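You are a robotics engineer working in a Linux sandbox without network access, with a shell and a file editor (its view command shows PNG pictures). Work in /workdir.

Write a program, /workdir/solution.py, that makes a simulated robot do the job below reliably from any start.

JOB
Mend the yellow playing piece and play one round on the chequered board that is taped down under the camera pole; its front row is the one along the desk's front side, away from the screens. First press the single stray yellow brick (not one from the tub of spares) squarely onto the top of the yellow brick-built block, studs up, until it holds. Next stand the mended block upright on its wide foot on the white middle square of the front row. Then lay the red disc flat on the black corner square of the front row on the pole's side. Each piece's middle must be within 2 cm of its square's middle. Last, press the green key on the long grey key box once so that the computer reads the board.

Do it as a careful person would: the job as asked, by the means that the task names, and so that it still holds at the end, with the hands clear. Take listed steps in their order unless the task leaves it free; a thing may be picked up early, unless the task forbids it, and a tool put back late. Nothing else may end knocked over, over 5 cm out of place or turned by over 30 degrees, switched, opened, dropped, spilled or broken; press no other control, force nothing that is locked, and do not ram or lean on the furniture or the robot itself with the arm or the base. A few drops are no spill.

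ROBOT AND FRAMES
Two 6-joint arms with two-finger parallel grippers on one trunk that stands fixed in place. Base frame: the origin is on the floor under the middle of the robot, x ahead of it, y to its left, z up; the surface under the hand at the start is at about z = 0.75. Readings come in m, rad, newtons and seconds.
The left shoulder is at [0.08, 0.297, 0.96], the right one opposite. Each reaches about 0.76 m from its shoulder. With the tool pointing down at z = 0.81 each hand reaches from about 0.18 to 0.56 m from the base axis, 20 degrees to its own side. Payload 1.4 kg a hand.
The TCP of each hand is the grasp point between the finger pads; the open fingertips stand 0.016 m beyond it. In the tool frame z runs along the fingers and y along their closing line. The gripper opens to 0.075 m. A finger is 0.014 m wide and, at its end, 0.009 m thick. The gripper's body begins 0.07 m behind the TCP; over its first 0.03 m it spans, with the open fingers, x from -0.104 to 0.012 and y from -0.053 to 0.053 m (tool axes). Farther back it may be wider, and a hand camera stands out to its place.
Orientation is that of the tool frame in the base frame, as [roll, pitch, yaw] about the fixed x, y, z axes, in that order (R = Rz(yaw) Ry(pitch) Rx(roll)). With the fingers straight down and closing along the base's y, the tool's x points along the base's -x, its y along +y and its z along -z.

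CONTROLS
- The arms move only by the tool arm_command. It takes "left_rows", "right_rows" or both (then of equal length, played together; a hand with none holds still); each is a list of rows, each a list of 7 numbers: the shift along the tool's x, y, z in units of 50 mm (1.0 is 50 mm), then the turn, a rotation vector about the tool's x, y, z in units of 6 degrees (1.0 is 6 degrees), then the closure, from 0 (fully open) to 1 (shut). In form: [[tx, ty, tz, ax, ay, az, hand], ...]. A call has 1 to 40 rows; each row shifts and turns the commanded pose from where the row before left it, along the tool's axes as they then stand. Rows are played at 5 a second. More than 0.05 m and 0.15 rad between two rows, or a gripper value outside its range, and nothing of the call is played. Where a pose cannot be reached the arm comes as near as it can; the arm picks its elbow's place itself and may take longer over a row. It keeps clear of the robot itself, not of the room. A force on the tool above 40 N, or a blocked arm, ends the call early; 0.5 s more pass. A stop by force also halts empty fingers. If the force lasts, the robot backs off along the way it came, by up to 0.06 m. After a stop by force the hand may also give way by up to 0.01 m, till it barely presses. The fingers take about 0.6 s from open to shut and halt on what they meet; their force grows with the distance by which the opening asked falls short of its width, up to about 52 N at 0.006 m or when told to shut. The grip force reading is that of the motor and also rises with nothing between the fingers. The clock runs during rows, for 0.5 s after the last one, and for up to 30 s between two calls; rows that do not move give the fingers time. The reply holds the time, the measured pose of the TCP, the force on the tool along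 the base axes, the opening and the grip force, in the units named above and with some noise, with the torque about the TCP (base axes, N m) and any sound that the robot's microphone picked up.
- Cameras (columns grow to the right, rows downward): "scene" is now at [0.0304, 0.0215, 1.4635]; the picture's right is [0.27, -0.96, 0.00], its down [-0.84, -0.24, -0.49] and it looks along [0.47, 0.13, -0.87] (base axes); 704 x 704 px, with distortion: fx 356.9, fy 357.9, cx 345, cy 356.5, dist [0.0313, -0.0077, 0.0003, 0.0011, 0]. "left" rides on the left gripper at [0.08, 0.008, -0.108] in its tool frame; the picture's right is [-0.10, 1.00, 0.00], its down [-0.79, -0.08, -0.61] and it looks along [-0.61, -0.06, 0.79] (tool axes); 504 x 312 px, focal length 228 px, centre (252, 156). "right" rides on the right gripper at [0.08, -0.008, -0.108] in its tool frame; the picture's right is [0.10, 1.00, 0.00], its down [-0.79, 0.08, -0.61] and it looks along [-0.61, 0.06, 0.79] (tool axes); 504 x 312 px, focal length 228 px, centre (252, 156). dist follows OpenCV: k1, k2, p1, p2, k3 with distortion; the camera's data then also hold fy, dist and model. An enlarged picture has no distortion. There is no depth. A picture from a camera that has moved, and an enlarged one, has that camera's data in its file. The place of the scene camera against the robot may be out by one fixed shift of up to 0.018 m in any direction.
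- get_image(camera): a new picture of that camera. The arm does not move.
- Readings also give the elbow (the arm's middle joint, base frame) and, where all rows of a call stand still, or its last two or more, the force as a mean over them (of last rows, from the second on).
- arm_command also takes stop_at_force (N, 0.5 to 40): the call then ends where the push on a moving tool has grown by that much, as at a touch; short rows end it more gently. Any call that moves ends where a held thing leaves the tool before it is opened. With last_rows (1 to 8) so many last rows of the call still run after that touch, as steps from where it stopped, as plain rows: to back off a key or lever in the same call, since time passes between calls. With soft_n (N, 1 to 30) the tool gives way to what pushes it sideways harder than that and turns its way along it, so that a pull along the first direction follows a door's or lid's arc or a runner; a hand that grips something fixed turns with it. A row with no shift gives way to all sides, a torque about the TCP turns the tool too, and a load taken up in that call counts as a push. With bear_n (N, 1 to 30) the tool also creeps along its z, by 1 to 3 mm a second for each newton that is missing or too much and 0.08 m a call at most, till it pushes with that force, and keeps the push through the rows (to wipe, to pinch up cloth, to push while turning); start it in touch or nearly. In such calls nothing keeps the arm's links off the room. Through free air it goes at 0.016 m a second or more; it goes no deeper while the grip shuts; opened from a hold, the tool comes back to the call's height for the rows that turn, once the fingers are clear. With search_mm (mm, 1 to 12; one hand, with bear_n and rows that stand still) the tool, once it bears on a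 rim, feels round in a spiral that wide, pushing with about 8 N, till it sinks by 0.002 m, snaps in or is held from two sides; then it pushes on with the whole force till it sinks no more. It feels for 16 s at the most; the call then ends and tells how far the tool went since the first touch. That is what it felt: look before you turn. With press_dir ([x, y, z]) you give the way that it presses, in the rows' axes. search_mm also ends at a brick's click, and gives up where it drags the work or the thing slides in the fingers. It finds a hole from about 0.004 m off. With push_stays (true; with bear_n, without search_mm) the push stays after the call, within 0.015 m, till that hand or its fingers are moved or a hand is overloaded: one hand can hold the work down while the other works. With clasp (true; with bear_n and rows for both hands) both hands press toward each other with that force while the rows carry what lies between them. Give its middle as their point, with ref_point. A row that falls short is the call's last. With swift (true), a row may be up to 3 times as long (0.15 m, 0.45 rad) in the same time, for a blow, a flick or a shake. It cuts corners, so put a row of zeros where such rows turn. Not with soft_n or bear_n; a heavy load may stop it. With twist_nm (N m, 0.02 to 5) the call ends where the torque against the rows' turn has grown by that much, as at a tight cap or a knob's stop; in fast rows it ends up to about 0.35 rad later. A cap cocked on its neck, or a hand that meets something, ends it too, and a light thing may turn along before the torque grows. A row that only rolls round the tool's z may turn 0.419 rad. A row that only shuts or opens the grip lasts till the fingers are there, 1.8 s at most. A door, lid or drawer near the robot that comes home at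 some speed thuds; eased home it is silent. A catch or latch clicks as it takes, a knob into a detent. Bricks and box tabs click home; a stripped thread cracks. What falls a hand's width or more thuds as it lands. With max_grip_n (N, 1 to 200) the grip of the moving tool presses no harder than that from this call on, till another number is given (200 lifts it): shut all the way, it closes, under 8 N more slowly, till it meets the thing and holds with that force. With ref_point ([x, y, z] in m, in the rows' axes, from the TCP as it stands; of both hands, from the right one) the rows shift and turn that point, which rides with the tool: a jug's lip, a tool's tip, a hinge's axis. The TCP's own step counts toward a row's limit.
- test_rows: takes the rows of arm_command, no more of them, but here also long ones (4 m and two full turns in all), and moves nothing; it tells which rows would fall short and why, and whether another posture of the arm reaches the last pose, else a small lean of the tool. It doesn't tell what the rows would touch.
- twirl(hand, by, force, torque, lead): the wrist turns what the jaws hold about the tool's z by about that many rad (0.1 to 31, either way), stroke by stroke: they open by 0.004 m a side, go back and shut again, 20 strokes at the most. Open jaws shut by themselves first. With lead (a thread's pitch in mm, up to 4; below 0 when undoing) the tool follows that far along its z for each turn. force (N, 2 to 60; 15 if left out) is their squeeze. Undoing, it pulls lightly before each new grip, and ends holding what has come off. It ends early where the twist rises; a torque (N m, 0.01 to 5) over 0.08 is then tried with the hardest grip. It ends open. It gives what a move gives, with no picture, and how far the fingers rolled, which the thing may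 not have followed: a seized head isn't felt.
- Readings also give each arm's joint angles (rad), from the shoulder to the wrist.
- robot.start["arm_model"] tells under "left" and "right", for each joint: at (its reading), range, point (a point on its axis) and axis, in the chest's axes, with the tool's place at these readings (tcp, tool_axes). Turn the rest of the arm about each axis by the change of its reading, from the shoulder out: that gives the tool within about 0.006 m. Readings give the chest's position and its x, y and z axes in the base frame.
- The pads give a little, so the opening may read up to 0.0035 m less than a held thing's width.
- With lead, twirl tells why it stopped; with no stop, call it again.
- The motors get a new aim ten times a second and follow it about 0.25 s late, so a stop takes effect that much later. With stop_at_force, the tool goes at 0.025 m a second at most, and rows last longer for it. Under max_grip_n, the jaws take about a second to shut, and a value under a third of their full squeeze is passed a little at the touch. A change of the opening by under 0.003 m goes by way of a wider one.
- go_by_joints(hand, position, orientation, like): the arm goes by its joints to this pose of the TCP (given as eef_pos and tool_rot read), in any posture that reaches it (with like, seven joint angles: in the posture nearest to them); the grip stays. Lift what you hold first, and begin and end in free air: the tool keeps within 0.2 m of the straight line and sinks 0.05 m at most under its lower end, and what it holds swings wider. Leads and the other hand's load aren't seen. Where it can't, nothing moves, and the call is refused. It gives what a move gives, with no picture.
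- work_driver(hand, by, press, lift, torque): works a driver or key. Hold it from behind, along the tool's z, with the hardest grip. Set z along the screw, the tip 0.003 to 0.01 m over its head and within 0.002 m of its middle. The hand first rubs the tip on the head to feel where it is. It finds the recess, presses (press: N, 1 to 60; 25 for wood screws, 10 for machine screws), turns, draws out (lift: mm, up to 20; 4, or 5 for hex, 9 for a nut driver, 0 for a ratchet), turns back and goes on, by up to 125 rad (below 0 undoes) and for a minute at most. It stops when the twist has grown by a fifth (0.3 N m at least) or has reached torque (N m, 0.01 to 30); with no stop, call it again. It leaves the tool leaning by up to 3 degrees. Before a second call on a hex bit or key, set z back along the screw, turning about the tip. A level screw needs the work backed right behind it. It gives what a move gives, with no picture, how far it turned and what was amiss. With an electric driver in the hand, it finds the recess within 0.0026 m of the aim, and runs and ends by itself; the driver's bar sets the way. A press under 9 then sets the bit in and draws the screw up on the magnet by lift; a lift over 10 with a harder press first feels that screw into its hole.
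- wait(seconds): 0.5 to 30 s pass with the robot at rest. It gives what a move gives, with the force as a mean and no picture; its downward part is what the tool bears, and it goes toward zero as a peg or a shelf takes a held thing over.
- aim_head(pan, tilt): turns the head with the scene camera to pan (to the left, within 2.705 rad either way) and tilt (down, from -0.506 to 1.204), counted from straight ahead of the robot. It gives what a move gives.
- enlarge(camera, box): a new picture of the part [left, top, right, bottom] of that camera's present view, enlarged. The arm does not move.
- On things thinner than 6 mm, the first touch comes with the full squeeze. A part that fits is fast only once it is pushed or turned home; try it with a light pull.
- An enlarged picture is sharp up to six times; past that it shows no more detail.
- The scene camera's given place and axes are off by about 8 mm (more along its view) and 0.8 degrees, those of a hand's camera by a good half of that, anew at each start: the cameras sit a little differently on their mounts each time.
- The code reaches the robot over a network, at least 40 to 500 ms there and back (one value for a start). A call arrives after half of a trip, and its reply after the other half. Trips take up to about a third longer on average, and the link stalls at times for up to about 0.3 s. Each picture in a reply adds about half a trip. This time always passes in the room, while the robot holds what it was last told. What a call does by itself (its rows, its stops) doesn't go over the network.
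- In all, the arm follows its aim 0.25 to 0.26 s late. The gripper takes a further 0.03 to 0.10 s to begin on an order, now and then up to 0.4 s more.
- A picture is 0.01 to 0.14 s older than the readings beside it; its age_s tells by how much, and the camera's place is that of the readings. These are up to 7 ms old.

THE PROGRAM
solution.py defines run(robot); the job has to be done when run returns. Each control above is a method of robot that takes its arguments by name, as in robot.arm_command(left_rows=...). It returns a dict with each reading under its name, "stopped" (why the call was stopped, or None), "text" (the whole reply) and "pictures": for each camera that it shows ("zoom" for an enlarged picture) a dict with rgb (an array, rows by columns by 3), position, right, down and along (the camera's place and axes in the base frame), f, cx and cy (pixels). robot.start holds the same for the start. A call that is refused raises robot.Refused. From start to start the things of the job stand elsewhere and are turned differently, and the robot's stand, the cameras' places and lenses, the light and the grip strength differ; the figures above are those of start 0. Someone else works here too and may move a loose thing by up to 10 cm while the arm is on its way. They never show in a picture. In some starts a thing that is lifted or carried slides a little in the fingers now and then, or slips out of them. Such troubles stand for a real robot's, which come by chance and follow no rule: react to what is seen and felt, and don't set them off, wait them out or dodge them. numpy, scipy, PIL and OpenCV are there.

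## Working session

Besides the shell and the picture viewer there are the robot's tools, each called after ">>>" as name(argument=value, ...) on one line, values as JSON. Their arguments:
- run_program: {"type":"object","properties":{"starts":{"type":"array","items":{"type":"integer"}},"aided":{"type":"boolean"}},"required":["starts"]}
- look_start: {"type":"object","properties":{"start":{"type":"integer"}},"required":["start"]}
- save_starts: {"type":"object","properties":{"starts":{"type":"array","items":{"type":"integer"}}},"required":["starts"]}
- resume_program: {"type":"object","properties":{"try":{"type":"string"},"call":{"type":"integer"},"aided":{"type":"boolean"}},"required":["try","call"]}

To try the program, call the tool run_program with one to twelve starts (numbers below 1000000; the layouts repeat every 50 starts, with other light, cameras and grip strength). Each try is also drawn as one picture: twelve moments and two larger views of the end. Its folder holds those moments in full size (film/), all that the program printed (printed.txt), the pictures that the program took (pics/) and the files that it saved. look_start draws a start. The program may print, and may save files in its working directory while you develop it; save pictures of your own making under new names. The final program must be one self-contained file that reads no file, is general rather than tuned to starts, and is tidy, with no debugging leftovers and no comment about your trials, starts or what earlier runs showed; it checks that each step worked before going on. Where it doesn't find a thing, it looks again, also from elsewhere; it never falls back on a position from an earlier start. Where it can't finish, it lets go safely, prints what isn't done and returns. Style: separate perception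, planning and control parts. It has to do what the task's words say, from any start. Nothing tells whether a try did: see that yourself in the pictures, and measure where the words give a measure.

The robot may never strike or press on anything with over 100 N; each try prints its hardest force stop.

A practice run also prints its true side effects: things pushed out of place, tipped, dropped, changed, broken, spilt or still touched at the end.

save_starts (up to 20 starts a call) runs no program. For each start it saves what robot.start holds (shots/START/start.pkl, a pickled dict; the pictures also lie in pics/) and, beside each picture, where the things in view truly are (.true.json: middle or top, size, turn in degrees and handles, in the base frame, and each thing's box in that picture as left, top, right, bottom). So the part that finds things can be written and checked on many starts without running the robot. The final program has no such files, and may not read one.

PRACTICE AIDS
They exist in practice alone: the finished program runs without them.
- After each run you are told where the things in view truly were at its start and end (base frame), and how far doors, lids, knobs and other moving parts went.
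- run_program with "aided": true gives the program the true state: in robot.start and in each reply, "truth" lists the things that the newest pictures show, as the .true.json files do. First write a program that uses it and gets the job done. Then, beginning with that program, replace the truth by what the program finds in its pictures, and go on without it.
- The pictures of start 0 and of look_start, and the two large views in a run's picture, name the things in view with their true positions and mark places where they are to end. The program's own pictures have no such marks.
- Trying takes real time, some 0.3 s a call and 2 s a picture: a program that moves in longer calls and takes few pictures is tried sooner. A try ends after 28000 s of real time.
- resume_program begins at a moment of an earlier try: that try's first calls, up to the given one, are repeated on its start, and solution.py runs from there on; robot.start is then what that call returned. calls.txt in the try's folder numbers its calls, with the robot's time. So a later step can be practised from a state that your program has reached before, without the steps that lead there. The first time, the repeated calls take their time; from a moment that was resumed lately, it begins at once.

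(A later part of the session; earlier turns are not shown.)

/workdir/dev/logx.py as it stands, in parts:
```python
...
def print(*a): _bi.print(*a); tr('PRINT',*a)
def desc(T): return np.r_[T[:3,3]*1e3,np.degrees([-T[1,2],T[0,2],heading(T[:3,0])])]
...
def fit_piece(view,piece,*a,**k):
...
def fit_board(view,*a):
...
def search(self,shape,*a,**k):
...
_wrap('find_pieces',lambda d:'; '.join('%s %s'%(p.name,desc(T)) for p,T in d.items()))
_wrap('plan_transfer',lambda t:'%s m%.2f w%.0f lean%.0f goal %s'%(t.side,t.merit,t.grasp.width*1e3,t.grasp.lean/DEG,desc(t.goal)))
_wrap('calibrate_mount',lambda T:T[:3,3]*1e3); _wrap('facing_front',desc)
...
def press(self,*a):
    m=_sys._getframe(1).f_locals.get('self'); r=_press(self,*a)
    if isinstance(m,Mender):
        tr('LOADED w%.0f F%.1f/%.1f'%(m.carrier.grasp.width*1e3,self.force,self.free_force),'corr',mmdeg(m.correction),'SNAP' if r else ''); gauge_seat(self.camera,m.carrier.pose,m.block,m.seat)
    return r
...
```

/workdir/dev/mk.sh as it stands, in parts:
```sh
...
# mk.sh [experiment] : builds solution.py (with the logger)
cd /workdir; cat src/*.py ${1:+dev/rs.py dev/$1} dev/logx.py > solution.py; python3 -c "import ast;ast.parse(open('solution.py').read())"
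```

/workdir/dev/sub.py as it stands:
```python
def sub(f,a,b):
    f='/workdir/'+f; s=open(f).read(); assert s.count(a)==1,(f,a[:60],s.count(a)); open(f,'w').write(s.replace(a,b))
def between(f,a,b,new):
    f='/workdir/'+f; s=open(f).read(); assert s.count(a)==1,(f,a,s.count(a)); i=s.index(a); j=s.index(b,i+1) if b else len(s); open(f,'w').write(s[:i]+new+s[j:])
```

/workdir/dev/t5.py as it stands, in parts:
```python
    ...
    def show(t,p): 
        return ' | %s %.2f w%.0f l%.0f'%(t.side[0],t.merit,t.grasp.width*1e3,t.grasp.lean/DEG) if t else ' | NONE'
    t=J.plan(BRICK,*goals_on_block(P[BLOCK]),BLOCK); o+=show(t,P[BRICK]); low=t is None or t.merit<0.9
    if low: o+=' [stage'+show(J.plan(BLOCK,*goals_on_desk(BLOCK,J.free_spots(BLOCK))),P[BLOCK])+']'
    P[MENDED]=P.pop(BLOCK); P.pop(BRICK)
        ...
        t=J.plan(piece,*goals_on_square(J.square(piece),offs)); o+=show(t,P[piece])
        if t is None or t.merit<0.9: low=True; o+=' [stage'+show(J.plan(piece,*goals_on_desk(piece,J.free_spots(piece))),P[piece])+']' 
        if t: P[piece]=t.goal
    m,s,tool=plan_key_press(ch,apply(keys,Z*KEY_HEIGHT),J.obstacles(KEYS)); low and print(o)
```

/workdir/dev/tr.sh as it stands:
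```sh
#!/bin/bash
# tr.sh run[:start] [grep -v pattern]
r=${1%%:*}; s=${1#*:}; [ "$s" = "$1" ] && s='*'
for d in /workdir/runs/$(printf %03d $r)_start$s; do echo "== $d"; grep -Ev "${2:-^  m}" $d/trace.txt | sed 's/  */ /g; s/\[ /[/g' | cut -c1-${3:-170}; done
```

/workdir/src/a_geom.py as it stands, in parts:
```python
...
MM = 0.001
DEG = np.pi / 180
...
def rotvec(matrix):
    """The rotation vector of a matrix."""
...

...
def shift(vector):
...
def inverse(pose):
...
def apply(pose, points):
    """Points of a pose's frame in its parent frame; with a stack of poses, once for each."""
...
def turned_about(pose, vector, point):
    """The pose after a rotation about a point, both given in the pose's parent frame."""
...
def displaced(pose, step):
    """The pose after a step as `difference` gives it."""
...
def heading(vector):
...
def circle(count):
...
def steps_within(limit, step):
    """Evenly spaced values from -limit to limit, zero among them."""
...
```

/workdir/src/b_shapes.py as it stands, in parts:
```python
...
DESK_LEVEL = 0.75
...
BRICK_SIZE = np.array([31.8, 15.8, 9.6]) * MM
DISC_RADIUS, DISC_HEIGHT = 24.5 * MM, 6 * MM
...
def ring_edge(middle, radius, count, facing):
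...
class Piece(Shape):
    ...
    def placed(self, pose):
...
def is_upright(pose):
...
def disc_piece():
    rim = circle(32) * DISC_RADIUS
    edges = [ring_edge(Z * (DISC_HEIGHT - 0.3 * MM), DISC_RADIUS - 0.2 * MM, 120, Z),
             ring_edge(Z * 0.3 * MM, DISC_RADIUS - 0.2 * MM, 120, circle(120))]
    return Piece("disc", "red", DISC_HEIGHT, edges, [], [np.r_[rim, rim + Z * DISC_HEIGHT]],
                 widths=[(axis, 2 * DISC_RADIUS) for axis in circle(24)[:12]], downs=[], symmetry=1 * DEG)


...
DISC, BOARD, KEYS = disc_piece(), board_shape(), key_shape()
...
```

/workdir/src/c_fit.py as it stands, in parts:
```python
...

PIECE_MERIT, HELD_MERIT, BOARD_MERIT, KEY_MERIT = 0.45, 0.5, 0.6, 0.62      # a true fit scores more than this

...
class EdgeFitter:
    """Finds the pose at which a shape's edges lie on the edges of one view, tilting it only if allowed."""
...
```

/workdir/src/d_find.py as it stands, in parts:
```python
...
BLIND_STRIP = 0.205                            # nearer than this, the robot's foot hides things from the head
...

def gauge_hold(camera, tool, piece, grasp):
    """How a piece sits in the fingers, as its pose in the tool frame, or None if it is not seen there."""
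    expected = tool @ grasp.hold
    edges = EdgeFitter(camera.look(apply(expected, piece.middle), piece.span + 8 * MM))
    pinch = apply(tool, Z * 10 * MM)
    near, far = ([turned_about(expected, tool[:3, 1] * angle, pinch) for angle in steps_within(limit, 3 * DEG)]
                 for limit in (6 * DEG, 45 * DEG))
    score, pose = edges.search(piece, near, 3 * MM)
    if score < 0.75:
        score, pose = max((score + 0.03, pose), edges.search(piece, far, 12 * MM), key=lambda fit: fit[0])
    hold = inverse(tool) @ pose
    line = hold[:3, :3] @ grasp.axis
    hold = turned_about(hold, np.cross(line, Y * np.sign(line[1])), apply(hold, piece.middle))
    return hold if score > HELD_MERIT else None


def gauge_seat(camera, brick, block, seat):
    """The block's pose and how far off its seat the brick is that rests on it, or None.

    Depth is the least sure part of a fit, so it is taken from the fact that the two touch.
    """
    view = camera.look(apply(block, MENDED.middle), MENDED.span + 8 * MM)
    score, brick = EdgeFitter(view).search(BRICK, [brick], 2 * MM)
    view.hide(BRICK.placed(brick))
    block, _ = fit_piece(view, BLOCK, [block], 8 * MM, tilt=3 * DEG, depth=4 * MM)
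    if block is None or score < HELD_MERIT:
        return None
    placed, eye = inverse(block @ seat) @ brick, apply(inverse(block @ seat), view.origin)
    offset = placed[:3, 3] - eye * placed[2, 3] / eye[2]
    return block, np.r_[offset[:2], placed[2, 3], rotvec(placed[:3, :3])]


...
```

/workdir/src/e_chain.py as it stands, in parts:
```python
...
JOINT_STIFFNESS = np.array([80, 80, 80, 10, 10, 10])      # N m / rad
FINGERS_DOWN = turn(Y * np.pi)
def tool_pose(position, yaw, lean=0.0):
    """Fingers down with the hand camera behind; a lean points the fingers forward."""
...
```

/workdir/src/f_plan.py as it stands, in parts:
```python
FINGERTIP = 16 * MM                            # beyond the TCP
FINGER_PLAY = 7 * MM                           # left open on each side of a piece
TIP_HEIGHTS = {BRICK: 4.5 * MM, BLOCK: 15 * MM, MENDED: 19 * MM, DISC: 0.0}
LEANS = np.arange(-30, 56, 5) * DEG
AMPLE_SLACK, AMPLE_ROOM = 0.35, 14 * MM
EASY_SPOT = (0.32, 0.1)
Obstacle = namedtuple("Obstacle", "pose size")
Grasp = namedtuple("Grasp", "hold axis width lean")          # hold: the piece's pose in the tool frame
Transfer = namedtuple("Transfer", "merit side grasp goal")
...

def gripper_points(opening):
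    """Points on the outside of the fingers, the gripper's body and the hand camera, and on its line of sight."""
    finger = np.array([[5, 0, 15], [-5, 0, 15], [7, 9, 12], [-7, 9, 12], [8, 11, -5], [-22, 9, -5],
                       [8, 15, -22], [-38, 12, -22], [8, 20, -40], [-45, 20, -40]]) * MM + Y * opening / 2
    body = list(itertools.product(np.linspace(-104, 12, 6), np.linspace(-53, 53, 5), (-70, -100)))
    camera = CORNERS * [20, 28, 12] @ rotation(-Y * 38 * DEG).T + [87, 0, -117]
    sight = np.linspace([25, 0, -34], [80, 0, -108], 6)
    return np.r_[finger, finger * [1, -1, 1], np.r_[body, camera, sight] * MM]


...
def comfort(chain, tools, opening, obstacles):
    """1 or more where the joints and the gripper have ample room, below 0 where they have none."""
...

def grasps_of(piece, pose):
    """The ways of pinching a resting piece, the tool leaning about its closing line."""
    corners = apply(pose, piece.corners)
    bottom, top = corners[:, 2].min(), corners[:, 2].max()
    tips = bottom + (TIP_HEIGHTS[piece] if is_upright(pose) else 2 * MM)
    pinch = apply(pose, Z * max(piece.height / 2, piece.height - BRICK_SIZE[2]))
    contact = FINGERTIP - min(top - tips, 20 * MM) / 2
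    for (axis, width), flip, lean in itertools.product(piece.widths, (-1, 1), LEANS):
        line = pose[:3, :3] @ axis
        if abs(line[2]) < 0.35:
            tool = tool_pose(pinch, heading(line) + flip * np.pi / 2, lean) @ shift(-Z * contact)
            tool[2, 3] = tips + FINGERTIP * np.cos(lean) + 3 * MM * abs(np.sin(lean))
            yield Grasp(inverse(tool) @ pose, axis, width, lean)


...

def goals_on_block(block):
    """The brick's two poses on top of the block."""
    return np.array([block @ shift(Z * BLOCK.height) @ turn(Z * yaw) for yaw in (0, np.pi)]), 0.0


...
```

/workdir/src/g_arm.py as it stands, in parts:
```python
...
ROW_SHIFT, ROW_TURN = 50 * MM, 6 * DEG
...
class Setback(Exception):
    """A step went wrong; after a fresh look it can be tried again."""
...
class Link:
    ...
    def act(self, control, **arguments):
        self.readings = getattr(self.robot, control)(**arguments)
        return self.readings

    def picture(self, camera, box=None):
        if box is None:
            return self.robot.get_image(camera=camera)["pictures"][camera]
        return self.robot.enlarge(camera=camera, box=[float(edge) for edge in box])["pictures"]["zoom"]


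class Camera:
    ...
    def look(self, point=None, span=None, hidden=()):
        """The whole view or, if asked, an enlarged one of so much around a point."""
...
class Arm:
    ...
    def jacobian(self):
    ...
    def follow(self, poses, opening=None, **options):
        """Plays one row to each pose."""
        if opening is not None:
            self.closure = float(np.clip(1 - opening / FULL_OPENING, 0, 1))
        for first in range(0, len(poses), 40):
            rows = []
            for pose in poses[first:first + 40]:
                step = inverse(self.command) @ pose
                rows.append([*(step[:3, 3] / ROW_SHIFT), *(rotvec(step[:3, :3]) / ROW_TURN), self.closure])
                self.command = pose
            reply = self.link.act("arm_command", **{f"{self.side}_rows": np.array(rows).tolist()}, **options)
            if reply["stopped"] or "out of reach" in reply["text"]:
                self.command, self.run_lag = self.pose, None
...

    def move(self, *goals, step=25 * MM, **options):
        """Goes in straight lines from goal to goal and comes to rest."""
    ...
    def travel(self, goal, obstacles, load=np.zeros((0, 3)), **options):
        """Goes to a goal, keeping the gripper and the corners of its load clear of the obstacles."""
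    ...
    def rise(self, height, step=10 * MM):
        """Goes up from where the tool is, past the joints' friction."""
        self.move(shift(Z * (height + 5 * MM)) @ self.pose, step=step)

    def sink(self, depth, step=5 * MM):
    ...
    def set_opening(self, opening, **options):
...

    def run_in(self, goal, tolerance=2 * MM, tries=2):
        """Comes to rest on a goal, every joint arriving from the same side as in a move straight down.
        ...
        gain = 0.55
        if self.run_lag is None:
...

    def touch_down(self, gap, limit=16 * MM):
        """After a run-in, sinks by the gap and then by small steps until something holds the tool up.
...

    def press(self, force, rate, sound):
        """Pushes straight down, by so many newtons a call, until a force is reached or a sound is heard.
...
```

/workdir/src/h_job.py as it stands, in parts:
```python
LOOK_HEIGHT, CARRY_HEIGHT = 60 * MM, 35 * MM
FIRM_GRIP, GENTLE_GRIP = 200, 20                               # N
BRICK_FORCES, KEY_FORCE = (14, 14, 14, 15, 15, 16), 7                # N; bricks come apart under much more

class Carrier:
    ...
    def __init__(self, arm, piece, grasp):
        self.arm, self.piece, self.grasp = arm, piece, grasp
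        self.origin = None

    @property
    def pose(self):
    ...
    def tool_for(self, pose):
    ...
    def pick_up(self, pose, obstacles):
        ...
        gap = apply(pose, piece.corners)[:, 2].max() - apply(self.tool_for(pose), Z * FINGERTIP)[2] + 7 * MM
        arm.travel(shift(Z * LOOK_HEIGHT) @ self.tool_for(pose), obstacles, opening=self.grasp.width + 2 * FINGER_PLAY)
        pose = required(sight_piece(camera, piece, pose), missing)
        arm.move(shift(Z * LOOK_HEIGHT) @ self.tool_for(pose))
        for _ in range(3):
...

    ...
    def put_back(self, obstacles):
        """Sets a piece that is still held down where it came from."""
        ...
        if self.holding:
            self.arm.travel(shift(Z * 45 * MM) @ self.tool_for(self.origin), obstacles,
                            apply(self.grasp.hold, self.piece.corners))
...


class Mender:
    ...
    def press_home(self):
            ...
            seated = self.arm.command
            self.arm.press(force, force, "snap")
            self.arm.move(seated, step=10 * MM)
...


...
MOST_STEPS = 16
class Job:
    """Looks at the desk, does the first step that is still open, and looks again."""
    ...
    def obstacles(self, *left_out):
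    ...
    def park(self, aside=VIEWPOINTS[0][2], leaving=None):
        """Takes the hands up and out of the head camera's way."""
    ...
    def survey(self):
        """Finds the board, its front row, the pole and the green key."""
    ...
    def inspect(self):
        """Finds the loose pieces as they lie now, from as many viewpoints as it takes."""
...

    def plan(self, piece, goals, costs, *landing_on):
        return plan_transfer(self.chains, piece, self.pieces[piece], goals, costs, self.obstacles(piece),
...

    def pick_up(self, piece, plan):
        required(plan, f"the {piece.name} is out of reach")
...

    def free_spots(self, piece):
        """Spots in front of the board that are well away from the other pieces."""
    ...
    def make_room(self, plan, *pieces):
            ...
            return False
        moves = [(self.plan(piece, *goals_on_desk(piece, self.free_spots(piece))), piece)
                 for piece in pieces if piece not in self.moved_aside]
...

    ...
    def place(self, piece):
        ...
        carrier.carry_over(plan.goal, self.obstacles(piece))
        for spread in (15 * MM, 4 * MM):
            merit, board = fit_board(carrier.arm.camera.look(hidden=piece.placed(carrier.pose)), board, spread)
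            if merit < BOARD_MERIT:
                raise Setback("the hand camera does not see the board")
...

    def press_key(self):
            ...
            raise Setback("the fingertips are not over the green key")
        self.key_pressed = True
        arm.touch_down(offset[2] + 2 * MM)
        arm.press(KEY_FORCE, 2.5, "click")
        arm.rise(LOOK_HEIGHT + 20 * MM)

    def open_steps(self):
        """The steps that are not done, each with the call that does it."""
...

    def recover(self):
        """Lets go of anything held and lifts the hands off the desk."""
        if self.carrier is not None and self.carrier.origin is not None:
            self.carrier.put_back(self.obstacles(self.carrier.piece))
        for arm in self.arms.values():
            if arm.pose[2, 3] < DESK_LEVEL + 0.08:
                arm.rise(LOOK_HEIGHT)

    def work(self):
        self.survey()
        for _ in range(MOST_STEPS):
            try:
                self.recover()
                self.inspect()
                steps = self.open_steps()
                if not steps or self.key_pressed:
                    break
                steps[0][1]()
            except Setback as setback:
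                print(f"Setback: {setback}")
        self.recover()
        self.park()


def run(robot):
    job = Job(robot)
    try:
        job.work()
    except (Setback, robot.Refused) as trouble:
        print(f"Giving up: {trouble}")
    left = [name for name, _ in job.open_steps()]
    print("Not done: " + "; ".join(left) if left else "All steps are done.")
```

```bash
cd /workdir; cat > dev/e1.py <<'E'
exec(open('/workdir/dev/sub.py').read())
f='src/f_plan.py'
sub(f,'''LEANS = np.arange(-30, 56, 5) * DEG
''','''LEANS = np.arange(-10, 56, 5) * DEG
ROUGH_LEANS, ROUGH_SKEWS = np.arange(-30, 56, 10) * DEG, steps_within(14 * DEG, 14 * DEG)
''')
between(f,'def grasps_of(','def goals_on_block','''def grasps_of(piece, pose, rough):
    """The ways of pinching a resting piece, the tool leaning about its closing line.

    Rough ones lean far back or are a little askew, which is good enough for moving it aside.
    """
    corners = apply(pose, piece.corners)
    bottom, top = corners[:, 2].min(), corners[:, 2].max()
    tips = bottom + (TIP_HEIGHTS[piece] if is_upright(pose) else 2 * MM)
    pinch = apply(pose, Z * max(piece.height / 2, piece.height - BRICK_SIZE[2]))
    contact = FINGERTIP - min(top - tips, 20 * MM) / 2
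    leans, skews = ROUGH_LEANS if rough else LEANS, ROUGH_SKEWS if rough and piece is not DISC else [0]
    for (axis, width), flip, lean, skew in itertools.product(piece.widths, (-1, 1), leans, skews):
        line = pose[:3, :3] @ axis
        if abs(line[2]) < 0.35:
            tool = tool_pose(pinch, heading(line) + flip * np.pi / 2 + skew, lean) @ shift(-Z * contact)
            tool[2, 3] = tips + FINGERTIP * np.cos(lean) + 3 * MM * abs(np.sin(lean))
            yield Grasp(inverse(tool) @ pose, axis, width, 0.2 * abs(lean) + abs(skew))


def plan_transfer(chains, pose, grasps, goals, costs, obstacles, goal_obstacles, tried):
    """The arm, the grasp and the goal with which a piece is moved most comfortably.

    Of two that are about as good, it is the one less like the transfers that were tried before.
    """
    transfers = []
    for grasp in grasps:
        opening, to_tool = grasp.width + 2 * FINGER_PLAY, inverse(grasp.hold)
        for side, chain in chains.items():
            pick = comfort(chain, (pose @ to_tool)[None], opening, obstacles)[0]
            if pick > 0:
                place = comfort(chain, goals @ to_tool, opening - FINGER_PLAY, goal_obstacles)
                merits = np.minimum(np.minimum(pick, place), 1) + 0.1 * (np.tanh(pick) + np.tanh(place))
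                repeats = sum(old.side == side and old.grasp.hold[1, :3] @ grasp.hold[1, :3] > 0.8 for old in tried)
                merits -= costs + grasp.cost + 0.1 * min(repeats, 3)
                transfers.append(Transfer(merits.max(), side, grasp, goals[merits.argmax()]))
    return max(transfers, key=lambda transfer: transfer.merit, default=None)


''')
sub(f,'"hold axis width lean") ','"hold axis width cost") ')
sub(f,'''def gripper_points(''','''def raised(tool, height):
    """A tool pose moved up. At the robot's foot, which overhangs the desk, it backs out along the fingers."""
    backs_out = tool[0, 3] < BLIND_STRIP + 10 * MM and tool[0, 2] < 0
    return shift(height * (tool[:3, 2] / tool[2, 2] if backs_out else Z)) @ tool


def gripper_points(''')
sub('src/g_arm.py','self.move(shift(Z * (height + 5 * MM)) @ self.pose, step=step)','self.move(raised(self.pose, height + 5 * MM), step=step)')
f='src/h_job.py'
sub(f,'arm.travel(shift(Z * LOOK_HEIGHT) @ self.tool_for(pose), obstacles,','arm.travel(raised(self.tool_for(pose), LOOK_HEIGHT), obstacles,')
sub(f,'arm.move(shift(Z * LOOK_HEIGHT) @ self.tool_for(pose))','arm.move(raised(self.tool_for(pose), LOOK_HEIGHT))')
sub(f,'self.arm.travel(shift(Z * 45 * MM) @ self.tool_for(self.origin), obstacles,','self.arm.travel(raised(self.tool_for(self.origin), 45 * MM), obstacles,')
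between(f,'    def plan(self','    def pick_up(self, piece, plan)','''    def plan(self, piece, goals, costs, *landing_on, rough=False):
        pose = self.pieces[piece]
        return plan_transfer(self.chains, pose, grasps_of(piece, pose, rough), goals, costs, self.obstacles(piece),
                             self.obstacles(piece, *landing_on), self.tried[piece])

''')
sub(f,'self.free_spots(piece))), piece)','self.free_spots(piece)), rough=True), piece)')
sub('dev/logx.py',"'%s m%.2f w%.0f lean%.0f goal %s'%(t.side,t.merit,t.grasp.width*1e3,t.grasp.lean/DEG,","'%s m%.2f w%.0f hold %s goal %s'%(t.side,t.merit,t.grasp.width*1e3,desc(FINGERS_DOWN@t.grasp.hold)[3:],")
E
python3 dev/e1.py; sed -i "s/t.grasp.lean\/DEG) if t/np.degrees(np.arctan2(*(t.grasp.hold@inverse(turn(Z*0)))[[0,2],2]*[1,-1]))) if t/; s/J.free_spots(BLOCK)))/J.free_spots(BLOCK)),rough=True)/; s/J.free_spots(piece)))/J.free_spots(piece)),rough=True)/; s/low and print(o)/print(o)/" dev/t5.py; time python3 dev/t5.py; dev/tr.sh 23:4 | grep -B12 -A3 "PRINT Setb"
```

```text
 0 | l 1.19 w16 l-0 | l 1.19 w16 l-0 | l 1.18 w49 l-0
 1 | l 1.19 w16 l-0 | l 1.19 w16 l-0 | l 0.72 w49 l-45 [stage | l 1.03 w49 l30]
 2 | l -0.32 w32 l-25 [stage | l 0.54 w32 l30] | NONE [stage | l 0.52 w32 l30] | l 1.08 w49 l-25
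 3 | l 1.18 w16 l-0 | l 1.16 w16 l5 | l 1.06 w49 l-30
 4 | l 1.19 w16 l-0 | l 1.08 w16 l-25 | l 1.03 w49 l-40
 5 | l 1.14 w16 l5 | l 1.07 w32 l-30 | l 1.03 w49 l-40
 6 | l 1.18 w16 l-0 | l 1.06 w32 l-35 | r 1.03 w49 l-40
 7 | l 1.18 w16 l-0 | l 1.17 w16 l-0 | l 0.44 w49 l-45 [stage | l 1.03 w49 l30]
 8 | l 1.18 w16 l-0 | l 1.09 w32 l-25 | r 1.07 w49 l-30
 9 | l 1.18 w16 l-0 | l 1.09 w16 l-25 | r 1.07 w49 l-30
10 | l 1.15 w32 l10 | l 1.06 w16 l-30 | r 1.07 w49 l-30
11 | l 1.10 w32 l-20 | r 0.51 w16 l-50 [stage | l 0.82 w16 l-0] | r 1.00 w49 l-40
12 | l 1.19 w16 l-0 | l 1.15 w32 l5 | r 1.11 w49 l-20
13 | l 1.15 w16 l10 | r 1.01 w16 l-45 | l 0.71 w49 l-45 [stage | r 1.00 w49 l30]
14 | l 1.18 w16 l-0 | l 1.11 w32 l-20 | l 1.09 w49 l-25
15 | l 1.18 w16 l-0 | l 1.11 w16 l-20 | r 1.05 w49 l-35
16 | l 1.16 w32 l5 | l 1.13 w32 l10 | l 1.09 w49 l-20
17 | l 1.15 w16 l10 | l 1.05 w32 l-35 | l 1.08 w49 l-25
18 | l 1.19 w32 l-0 | l 1.08 w16 l-30 | l 0.98 w49 l-40
19 | l 1.16 w16 l-0 | l 1.02 w16 l-20 | l 0.46 w49 l-40 [stage | r 0.94 w49 l30]
20 | l 1.16 w16 l-5 | l 1.15 w32 l5 | r 1.10 w49 l-20
21 | l 1.19 w16 l-0 | l 1.08 w16 l-30 | l 0.99 w49 l-40
22 | l 1.17 w32 l-0 | r 1.00 w32 l-45 | l 1.09 w49 l-25
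23 | l 1.19 w16 l-0 | l 1.03 w16 l-40 | l 0.70 w49 l-40 [stage | r 1.00 w49 l-0]
24 | l 1.10 w32 l-20 | l 0.37 w32 l-50 [stage | l 0.99 w32 l-0] | r 1.00 w49 l-40
25 | l 1.19 w32 l-0 | l 1.07 w32 l-30 | l 1.03 w49 l-40
26 | l 1.16 w16 l-5 | l 1.09 w32 l-25 | l 1.05 w49 l-35
27 | l 0.87 w32 l10 [stage | l 1.07 w32 l20] | l 1.15 w16 l5 | l 1.18 w49 l-0
28 | l 1.18 w16 l-0 | l 1.11 w32 l-20 | l 1.08 w49 l-25
29 | l 1.20 w32 l-0 | l 1.16 w32 l5 | l 1.10 w49 l-20
30 | l 1.16 w32 l5 | r 1.02 w32 l-45 | l 1.08 w49 l-25
31 | l 1.19 w16 l-0 | l 1.09 w32 l-25 | l 1.05 w49 l-35
32 | l 1.10 w32 l-20 | r 0.52 w32 l-50 [stage | l 1.00 w32 l-0] | r 1.01 w49 l-40
33 | l 1.17 w16 l-0 | l 1.15 w16 l5 | l 1.11 w49 l-20
34 | l -0.40 w16 l-50 [stage | l -0.15 w32 l30] | NONE [stage | l -0.24 w32 l30] | l 1.11 w49 l-20
35 | l 1.16 w16 l-5 | l 1.11 w32 l-20 | l 1.07 w49 l-25
36 | l 1.19 w16 l-0 | l 1.19 w32 l-0 | l 1.10 w49 l-20
37 | l 1.18 w16 l-0 | l 1.07 w32 l-30 | l 1.03 w49 l-40
38 | l 1.15 w32 l10 | l 1.04 w16 l-40 | r 1.03 w49 l-40
39 | l 1.19 w16 l-0 | l 1.08 w16 l-30 | l 0.99 w49 l-40
plan_transfer left m1.01 w49 lean35 goal [589.7 99.3 753. 0. 0. 104.7]
 p66 sight_piece e74 o0.95 up1.0 DISC 0.90 [380.2 0.3 751. -0.3 5.2 4. ]
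 p67 track_piece e67 o0.93 up1.0 DISC 0.87 [383.8 -0.1 749.3 -0.2 5.5 -5.2]
 p68 track_piece e67 o0.92 up1.0 DISC 0.87 [384.1 -0.1 751.2 -0.1 5.7 -13.8]
 p69 track_piece e65 o0.91 up1.0 DISC 0.86 [385. -0.3 750.6 -0.3 5.5 -13.7]
 p70 gauge_hold edges DISC 0.82 [385. 1.2 783.4 0.4 6.6 4.5]
gauge_hold [-3.8 0.2 -17.2 -0. 33. 90. ]
 p71 gauge_hold edges DISC 0.68 [581.9 95.1 796.2 -0.2 1.6 136. ]
 p71 gauge_hold edges DISC 0.92 [556. 108.9 797.8 -2.6 23.1 107.1]
gauge_hold [-26.3 19.1 5.3 0. 49.2 90. ]
 p72 place board BOARD 0.65 [635.7 169.4 742.9 -1.9 3.2 2.6]
 p73 place board BOARD 0.46 [639.9 164.6 740. -2.3 2.8 1.7]
PRINT Setback: the hand camera does not see the board
 p75 find_pieces BRICK NONE ['0.52', '0.45', '0.45', '0.44']
 p75 find_pieces BLOCK NONE ['0.40', '0.44', '0.43', '0.45']
 p75 find_pieces e177 o0.90 up1.0 MENDED 0.60 [593.8 168.7 745.4 -0. -0. 165. ]
real	1m23.259s
user	1m23.035s
sys	0m0.252s
```

```bash
cd /workdir; python3 dev/w.py 23:4 70,71,72,73 2 1.2; dev/tr.sh 23:4 zzz | awk '/p70 gauge/{f=1} f' | head -36
```

```text
 p70 gauge_hold edges DISC 0.82 [385. 1.2 783.4 0.4 6.6 4.5]
gauge_hold [-3.8 0.2 -17.2 -0. 33. 90. ]
 m168 l travel<carry_over t283 [584.6 96.3 808.8] lag [-1.4 1.1 -4.5] F0.8 op48.3 
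 p71 gauge_hold edges DISC 0.68 [581.9 95.1 796.2 -0.2 1.6 136. ]
 p71 gauge_hold edges DISC 0.92 [556. 108.9 797.8 -2.6 23.1 107.1]
gauge_hold [-26.3 19.1 5.3 0. 49.2 90. ]
 p72 place board BOARD 0.65 [635.7 169.4 742.9 -1.9 3.2 2.6]
 m171 l place<work t286 [606.9 90.7 794.8] lag [-2.9 0. -2.7] F0.9 op48.3 
 p73 place board BOARD 0.46 [639.9 164.6 740. -2.3 2.8 1.7]
PRINT Setback: the hand camera does not see the board
 m173 l rise<put_back t289 [605. 93.1 808.7] lag [1.9 -2.4 11.1] F-2.9 op48.3 
 m174 l travel<put_back t297 [367. -11.8 815.5] lag [-2.9 -1.4 2.2] F-0.7 op48.3 
 m175 l run_in<set_down t298 [367.4 -14.6 810.1] lag [-6.2 0. -5.3] F2.6 op48.3 
 m176 l run_in<set_down t300 [363.7 -14.6 799.1] lag [-5.8 1.4 -5.7] F2.2 op48.3 
 m177 l run_in<set_down t303 [362.8 -13. 798.9] lag [-4.5 1.2 -5.9] F1.7 op48.3 
 m178 l sink<touch_down t305 [361.5 -12.3 791.7] lag [-3.2 0.5 -4.9] F2.5 op48.3 
 m179 l sink<touch_down t306 [361.8 -12.8 790.8] lag [-3.5 1. -6. ] F2.3 op48.3 
 m180 l sink<touch_down t307 [361.6 -12.5 788.6] lag [-3.3 0.7 -5.8] F1.9 op48.3 
 m181 l sink<touch_down t309 [361.9 -13.1 786.4] lag [-3.6 1.3 -5.6] F2.1 op48.3 
 m182 l sink<touch_down t310 [362.1 -13. 784.3] lag [-3.8 1.2 -5.5] F2.6 op48.3 
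 m183 l sink<touch_down t311 [362.1 -12.8 782.5] lag [-3.8 1. -5.7] F2.7 op48.3 
 m184 l sink<touch_down t313 [361.6 -12.7 780.5] lag [-3.3 0.9 -5.7] F2.2 op48.3 
 m185 l sink<touch_down t314 [362.3 -13.2 778.9] lag [-4. 1.4 -6.1] F1.9 op48.3 
 m186 l sink<touch_down t315 [362.3 -13.4 777.7] lag [-4. 1.6 -6.9] F2.2 op48.3 
 m187 l sink<touch_down t317 [362.3 -13.4 776.7] lag [-4. 1.6 -7.9] F3.6 op48.3 
 m188 l sink<touch_down t318 [362.3 -13.4 776.6] lag [-4. 1.6 -9.8] F5.0 op48.3 
 m189 l sink<touch_down t319 [362.4 -13.4 776.6] lag [-4.1 1.6 -5.8] F1.7 op48.3 
 m190 l set_opening<release t321 [362.5 -13.3 776.6] lag [-4.2 1.5 -5.8] F2.6 op56.2 
 m191 l rise<release t323 [361.7 -12. 835.2] lag [0.8 -1.3 6.4] F-2.9 op56.2 
 m192 l travel<park t332 [263.2 378.8 970.1] lag [-3.2 1.2 -0.1] F0.3 op56.2 
 m193 l travel<park t333 [263.2 378.8 970.1] lag [-3.2 1.2 -0.1] F0.6 op56.2 
 p75 find_pieces BRICK NONE ['0.52', '0.45', '0.45', '0.44']
 p75 find_pieces BLOCK NONE ['0.40', '0.44', '0.43', '0.45']
 p75 find_pieces e177 o0.90 up1.0 MENDED 0.60 [593.8 168.7 745.4 -0. -0. 165. ]
 p76 find_pieces DISC NONE []
 p77 find_pieces DISC NONE []
```

View /workdir/dev/m1.png

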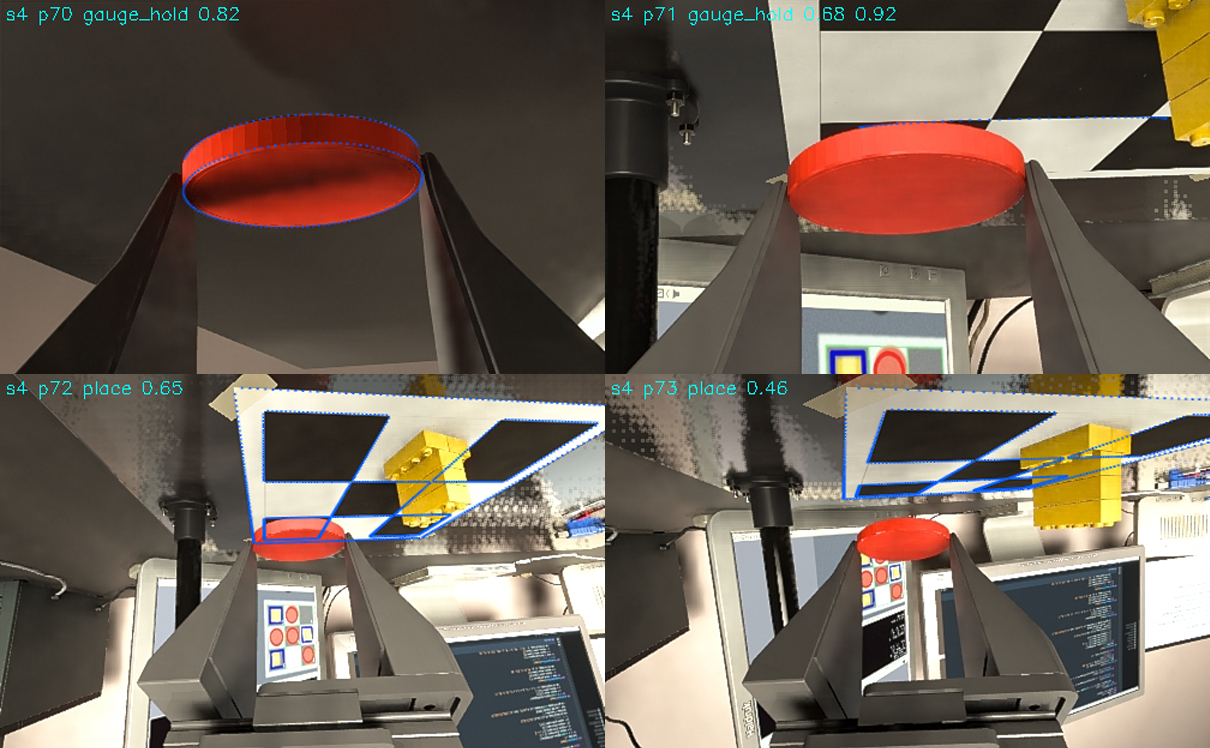

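```bash
cd /workdir; for s in 1 3 4; do dev/tr.sh 23:$s zzz | tail -22 | grep -v park | tail -17; done; grep -h "place board" runs/02[23]*/trace.txt | awk '{printf "%s ", $5}'
```

```text
 p64 sight_keys edges KEYS 0.85 [496.4 -141.9 778.7 2.9 5.7 -90.5]
 m165 r run_in<press_key t294 [497.6 -143.7 809.8] lag [-1. -1.8 -5.2] F1.6 op0.1 
 p66 sight_keys edges KEYS 0.84 [496.8 -143.1 779.4 2.9 6.1 -90.8]
 m168 r sink<touch_down t297 [498.1 -144.3 800.6] lag [-1.5 -1.2 -7.1] F1.8 op0.1 click
 m169 r sink<touch_down t299 [498. -144.2 800.4] lag [-1.4 -1.3 -8.9] F2.5 op0.1 
 m170 r sink<touch_down t300 [498. -144.2 800.5] lag [-1.4 -1.3 -5.3] F0.9 op0.1 
 m171 r press<press t301 [497.8 -143.8 800. ] lag [-5.4 -3.7 -12.9] F3.9 op0.1 
 m172 r press<press t303 [498.1 -144.5 799.4] lag [-9.8 -5. -20.3] F6.0 op0.1 
 m173 r press<press t304 [498. -144.5 798.9] lag [-13.9 -7.1 -27.8] F8.7 op0.1 
 m174 r rise<press_key t308 [495.5 -145.6 873.5] lag [2.5 1.1 10.4] F-2.0 op0.1 
 p68 find_pieces BRICK NONE ['0.67', '0.66', '0.54', '0.55']
 p68 find_pieces BLOCK NONE ['0.44', '0.45', '0.40', '0.57']
 p68 find_pieces e191 o0.84 up1.0 MENDED 0.65 [490.9 175.7 744.7 -0. -0. 75.1]
 p69 find_pieces e69 o0.91 up1.0 DISC 0.86 [480.7 100.8 761.2 -0. -0. 0. ]
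find_pieces mended block [485.6 173.6 753. 0. 0. 75.1]; disc [485.8 102. 753. -0. 0. 0. ]
PRINT All steps are done.
cpu 47
 p90 sight_keys edges KEYS 0.83 [546.9 -139.9 781.3 1.9 4.8 -92.7]
 m218 r run_in<press_key t317 [546.3 -141.7 814.4] lag [-1.3 0.2 -7.6] F1.6 op0.0 
 m219 r run_in<press_key t319 [547.8 -141.5 814.3] lag [-2.6 -0.1 -8.6] F1.4 op0.0 
 p92 sight_keys edges KEYS 0.82 [547.2 -140.4 780.9 1.9 4.7 -92.6]
 m222 r sink<touch_down t322 [547. -141.9 801.6] lag [-1.8 0.3 -10.3] F2.8 op0.0 click
 m223 r sink<touch_down t323 [547.1 -142.1 801.6] lag [-1.9 0.5 -7.8] F1.7 op0.0 
 m224 r press<press t325 [546.6 -141.9 801. ] lag [-7.9 -2.1 -17.3] F5.0 op0.0 
 m225 r press<press t326 [546.7 -142.3 800.5] lag [-14.4 -4.1 -26.9] F6.6 op0.0 
 m226 r press<press t327 [546.7 -142.6 800. ] lag [-19. -5.5 -33.6] F8.2 op0.0 
 m227 r rise<press_key t331 [545.3 -143.9 878.8] lag [1.4 1.3 6.2] F-1.6 op0.0 
 p94 find_pieces BRICK NONE ['0.50', '0.44', '0.51', '0.55']
 p94 find_pieces BLOCK NONE ['0.41', '0.39', '0.44', '0.52']
 p94 find_pieces e153 o0.88 up1.0 MENDED 0.59 [528.5 165.1 745. 0. -0. 60.3]
 p95 find_pieces e76 o0.95 up1.0 DISC 0.89 [518.2 94.3 765.2 -0. -0. -0. ]
find_pieces mended block [523. 163.2 753. -0. 0. 60.3]; disc [526.6 96. 753. -0. 0. -0. ]
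PRINT All steps are done.
cpu 55
 m254 r run_in<press_key t432 [595.4 -140.6 819.2] lag [-3.9 1.1 -8.5] F2.0 op0.1 
 p102 sight_keys edges KEYS 0.82 [600.9 -137.2 788.2 1.8 -0.9 -90.7]
 m257 r sink<touch_down t435 [595.4 -140.3 809.3] lag [-3.9 0.8 -12.4] F3.6 op0.1 click
 m258 r sink<touch_down t437 [595.4 -140.5 809.6] lag [-3.9 1. -8.1] F1.5 op0.1 
 m259 r press<press t438 [595.1 -140.7 808.4] lag [-15.3 -2.4 -23. ] F4.5 op0.1 
 m260 r press<press t440 [594.8 -140.8 807.2] lag [-26.7 -5.9 -37.9] F7.1 op0.1 
 m261 r press<press t442 [594.6 -141. 806.3] lag [-35.1 -8.4 -48.7] F9.3 op0.1 
 m262 r rise<press_key t446 [593.9 -142.3 881.3] lag [0.7 1.3 10. ] F-2.2 op0.1 
 p104 find_pieces BRICK NONE ['0.53', '0.45', '0.44', '0.44']
 p104 find_pieces BLOCK NONE ['0.40', '0.43', '0.42', '0.45']
 p104 find_pieces e169 o0.89 up1.0 MENDED 0.60 [594.4 168.8 744.6 -0. -0. 165. ]
 p105 find_pieces DISC NONE []
 p106 find_pieces DISC NONE []
 p107 find_pieces e70 o0.94 up1.0 DISC 0.85 [582.9 100.5 764.3 -0. -0. 0. ]
find_pieces mended block [587.8 166.8 753. 0. 0. 165. ]; disc [591.6 102.1 753. -0. 0. 0. ]
PRINT All steps are done.
cpu 58
0.92 0.91 0.88 0.80 0.93 0.93 0.78 0.63 0.91 0.91 0.82 0.80 0.92 0.92 0.76 0.74 0.93 0.93 0.65 0.46 0.77 0.61 
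```

```bash
cd /workdir; cat > dev/e2.py <<'E'
exec(open('/workdir/dev/sub.py').read())
f='src/d_find.py'
between(f,'def gauge_hold(','def gauge_seat','''def gauge_hold(camera, tool, piece, grasp):
    """How a piece sits in the fingers, as its pose in the tool frame, or None if it is not seen there."""
    expected = tool @ grasp.hold
    view = camera.look(apply(expected, piece.middle), piece.span + 14 * MM)
    edges, pinch = EdgeFitter(view), apply(tool, Z * 10 * MM)
    near, far = ([turned_about(expected, tool[:3, 1] * angle, pinch) for angle in steps_within(limit, step)]
                 for limit, step in ((6 * DEG, 3 * DEG), (48 * DEG, 6 * DEG)))
    fits = [edges.search(piece, near, 3 * MM)]
    if fits[0][0] < 0.7:
        slid, _ = fit_piece(view, piece, far, 14 * MM, tilt=3 * DEG, depth=4 * MM)
        fits += [] if slid is None else [(edges.score(piece, slid) - 0.04, slid)]
    for score, pose in sorted(fits, key=lambda fit: -fit[0]):
        hold = inverse(tool) @ pose
        middle, line = apply(hold, piece.middle), hold[:3, :3] @ grasp.axis
        if score > HELD_MERIT and abs(middle[1]) < 4 * MM:
            return turned_about(hold, np.cross(line, Y * np.sign(line[1])), middle)
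    return None


''')
sub('src/b_shapes.py','''             ring_edge(Z * 0.3 * MM, DISC_RADIUS - 0.2 * MM, 120, circle(120))]''','''             *(ring_edge(Z * z, DISC_RADIUS - 0.2 * MM, 90, circle(90)) for z in (0.3 * MM, DISC_HEIGHT - 0.3 * MM))]''')
sub('src/c_fit.py','0.45, 0.5, 0.6, 0.62 ','0.45, 0.5, 0.5, 0.62 ')
f='src/g_arm.py'
sub(f,'''        self.readings = getattr(self.robot, control)(**arguments)
        return self.readings
''','''        try:
            self.readings = getattr(self.robot, control)(**arguments)
        except self.robot.Refused as refusal:
            raise Setback(f"{control} was refused: {refusal}") from refusal
        return self.readings

    def heard(self, sound):
        return sound in self.readings.get("heard", "")
''')
between(f,'            rows = []\n            for pose in poses[first','            if reply["stopped"]','''            way = [self.command, *poses[first:first + 40]]
            steps = [inverse(a) @ b for a, b in zip(way, way[1:])]
            rows = [np.r_[step[:3, 3] / ROW_SHIFT, rotvec(step[:3, :3]) / ROW_TURN, self.closure].tolist()
                    for step in steps]
            reply = self.link.act("arm_command", **{f"{self.side}_rows": rows}, **options)
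            self.command = way[-1]
''')
sub(f,'''    def run_in(''','''    def let_go(self):
        """Opens the fingers a little if they are shut on something."""
        if self.closure == 1 and self.opening > 2 * MM:
            self.set_opening(self.opening + FINGER_PLAY + 2 * MM)

    def run_in(''')
between(f,'    def press(self',None,'''    def press(self, force):
        """Pushes straight down until a force is reached or a snap is heard.
        The joints' springs are stretched no other way."""
        for _ in range(4):
            missing = force - (self.force - self.free_force)
            if missing < 1:
                break
            torques = self.jacobian.T @ np.r_[-Z * missing, 0, 0, 0]
            self.move(displaced(self.command, self.jacobian @ (torques / JOINT_STIFFNESS)), step=10 * MM)
            if self.link.heard("snap"):
                break

    def tap(self, gap):
        """After a run-in, sinks by the gap and then by small steps until a key clicks. Returns whether one did."""
        for depth in [gap] + [2 * MM] * 8:
            self.sink(depth, step=3 * MM)
            if self.link.heard("click"):
                return True
        return False
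''')
f='src/h_job.py'
sub(f,'BRICK_FORCES, KEY_FORCE = (14, 14, 14, 15, 15, 16), 7                # N; bricks come apart under much more','BRICK_FORCES = (14, 14, 14, 15, 15, 16)                        # N; bricks come apart under much more')
sub(f,'self.arm.press(force, force, "snap")','self.arm.press(force)')
sub(f,'''        self.key_pressed = True
        arm.touch_down(offset[2] + 2 * MM)
        arm.press(KEY_FORCE, 2.5, "click")
''','''        self.key_pressed = arm.tap(offset[2])
        if not self.key_pressed:
            raise Setback("the green key did not click")
        arm.sink(4 * MM)
''')
sub(f,'''        self.origin = None
        self.arm.set_opening(self.grasp.width + FINGER_PLAY)
''','''        self.origin = None
        self.arm.let_go()
''')
sub(f,'''        for spread in (15 * MM, 4 * MM):
            merit, board = fit_board(carrier.arm.camera.look(hidden=piece.placed(carrier.pose)), board, spread)
''','''        others = [solid for other, pose in self.pieces.items() if other is not piece for solid in other.placed(pose)]
        for spread in (15 * MM, 4 * MM):
            view = carrier.arm.camera.look(hidden=piece.placed(carrier.pose) + others)
            merit, board = fit_board(view, board, spread)
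''')
between(f,'    def recover(self',None,'''    def recover(self):
        """Sets down anything held and lifts the hands off the desk."""
        if self.carrier is not None and self.carrier.origin is not None:
            self.carrier.put_back(self.obstacles(self.carrier.piece))
        for arm in self.arms.values():
            arm.let_go()
            if arm.pose[2, 3] < DESK_LEVEL + 0.08:
                arm.rise(LOOK_HEIGHT)

    def advance(self):
        """Does the first step that is still open. Returns whether there is more to do."""
        self.recover()
        if self.pole is None:
            self.survey()
        self.inspect()
        steps = self.open_steps()
        if not steps or self.key_pressed:
            return False
        steps[0][1]()
        return True

    def withdraw(self):
        self.recover()
        self.park()


def persist(action, rounds):
    """Repeats an action, through setbacks, until it has no more to do or the rounds are used up."""
    for _ in range(rounds):
        try:
            if not action():
                return
        except Setback as setback:
            print(f"Setback: {setback}")


def run(robot):
    job = Job(robot)
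    persist(job.advance, MOST_STEPS)
    persist(job.withdraw, 3)
    left = [name for name, _ in job.open_steps()]
    print("Not done: " + "; ".join(left) if left else "All steps are done.")
''')
sub('dev/logx.py',"'SNAP' if r else ''","'SNAP' if self.link.heard('snap') else ''")
E
python3 dev/e2.py; dev/mk.sh
```

```text
(no output)
```

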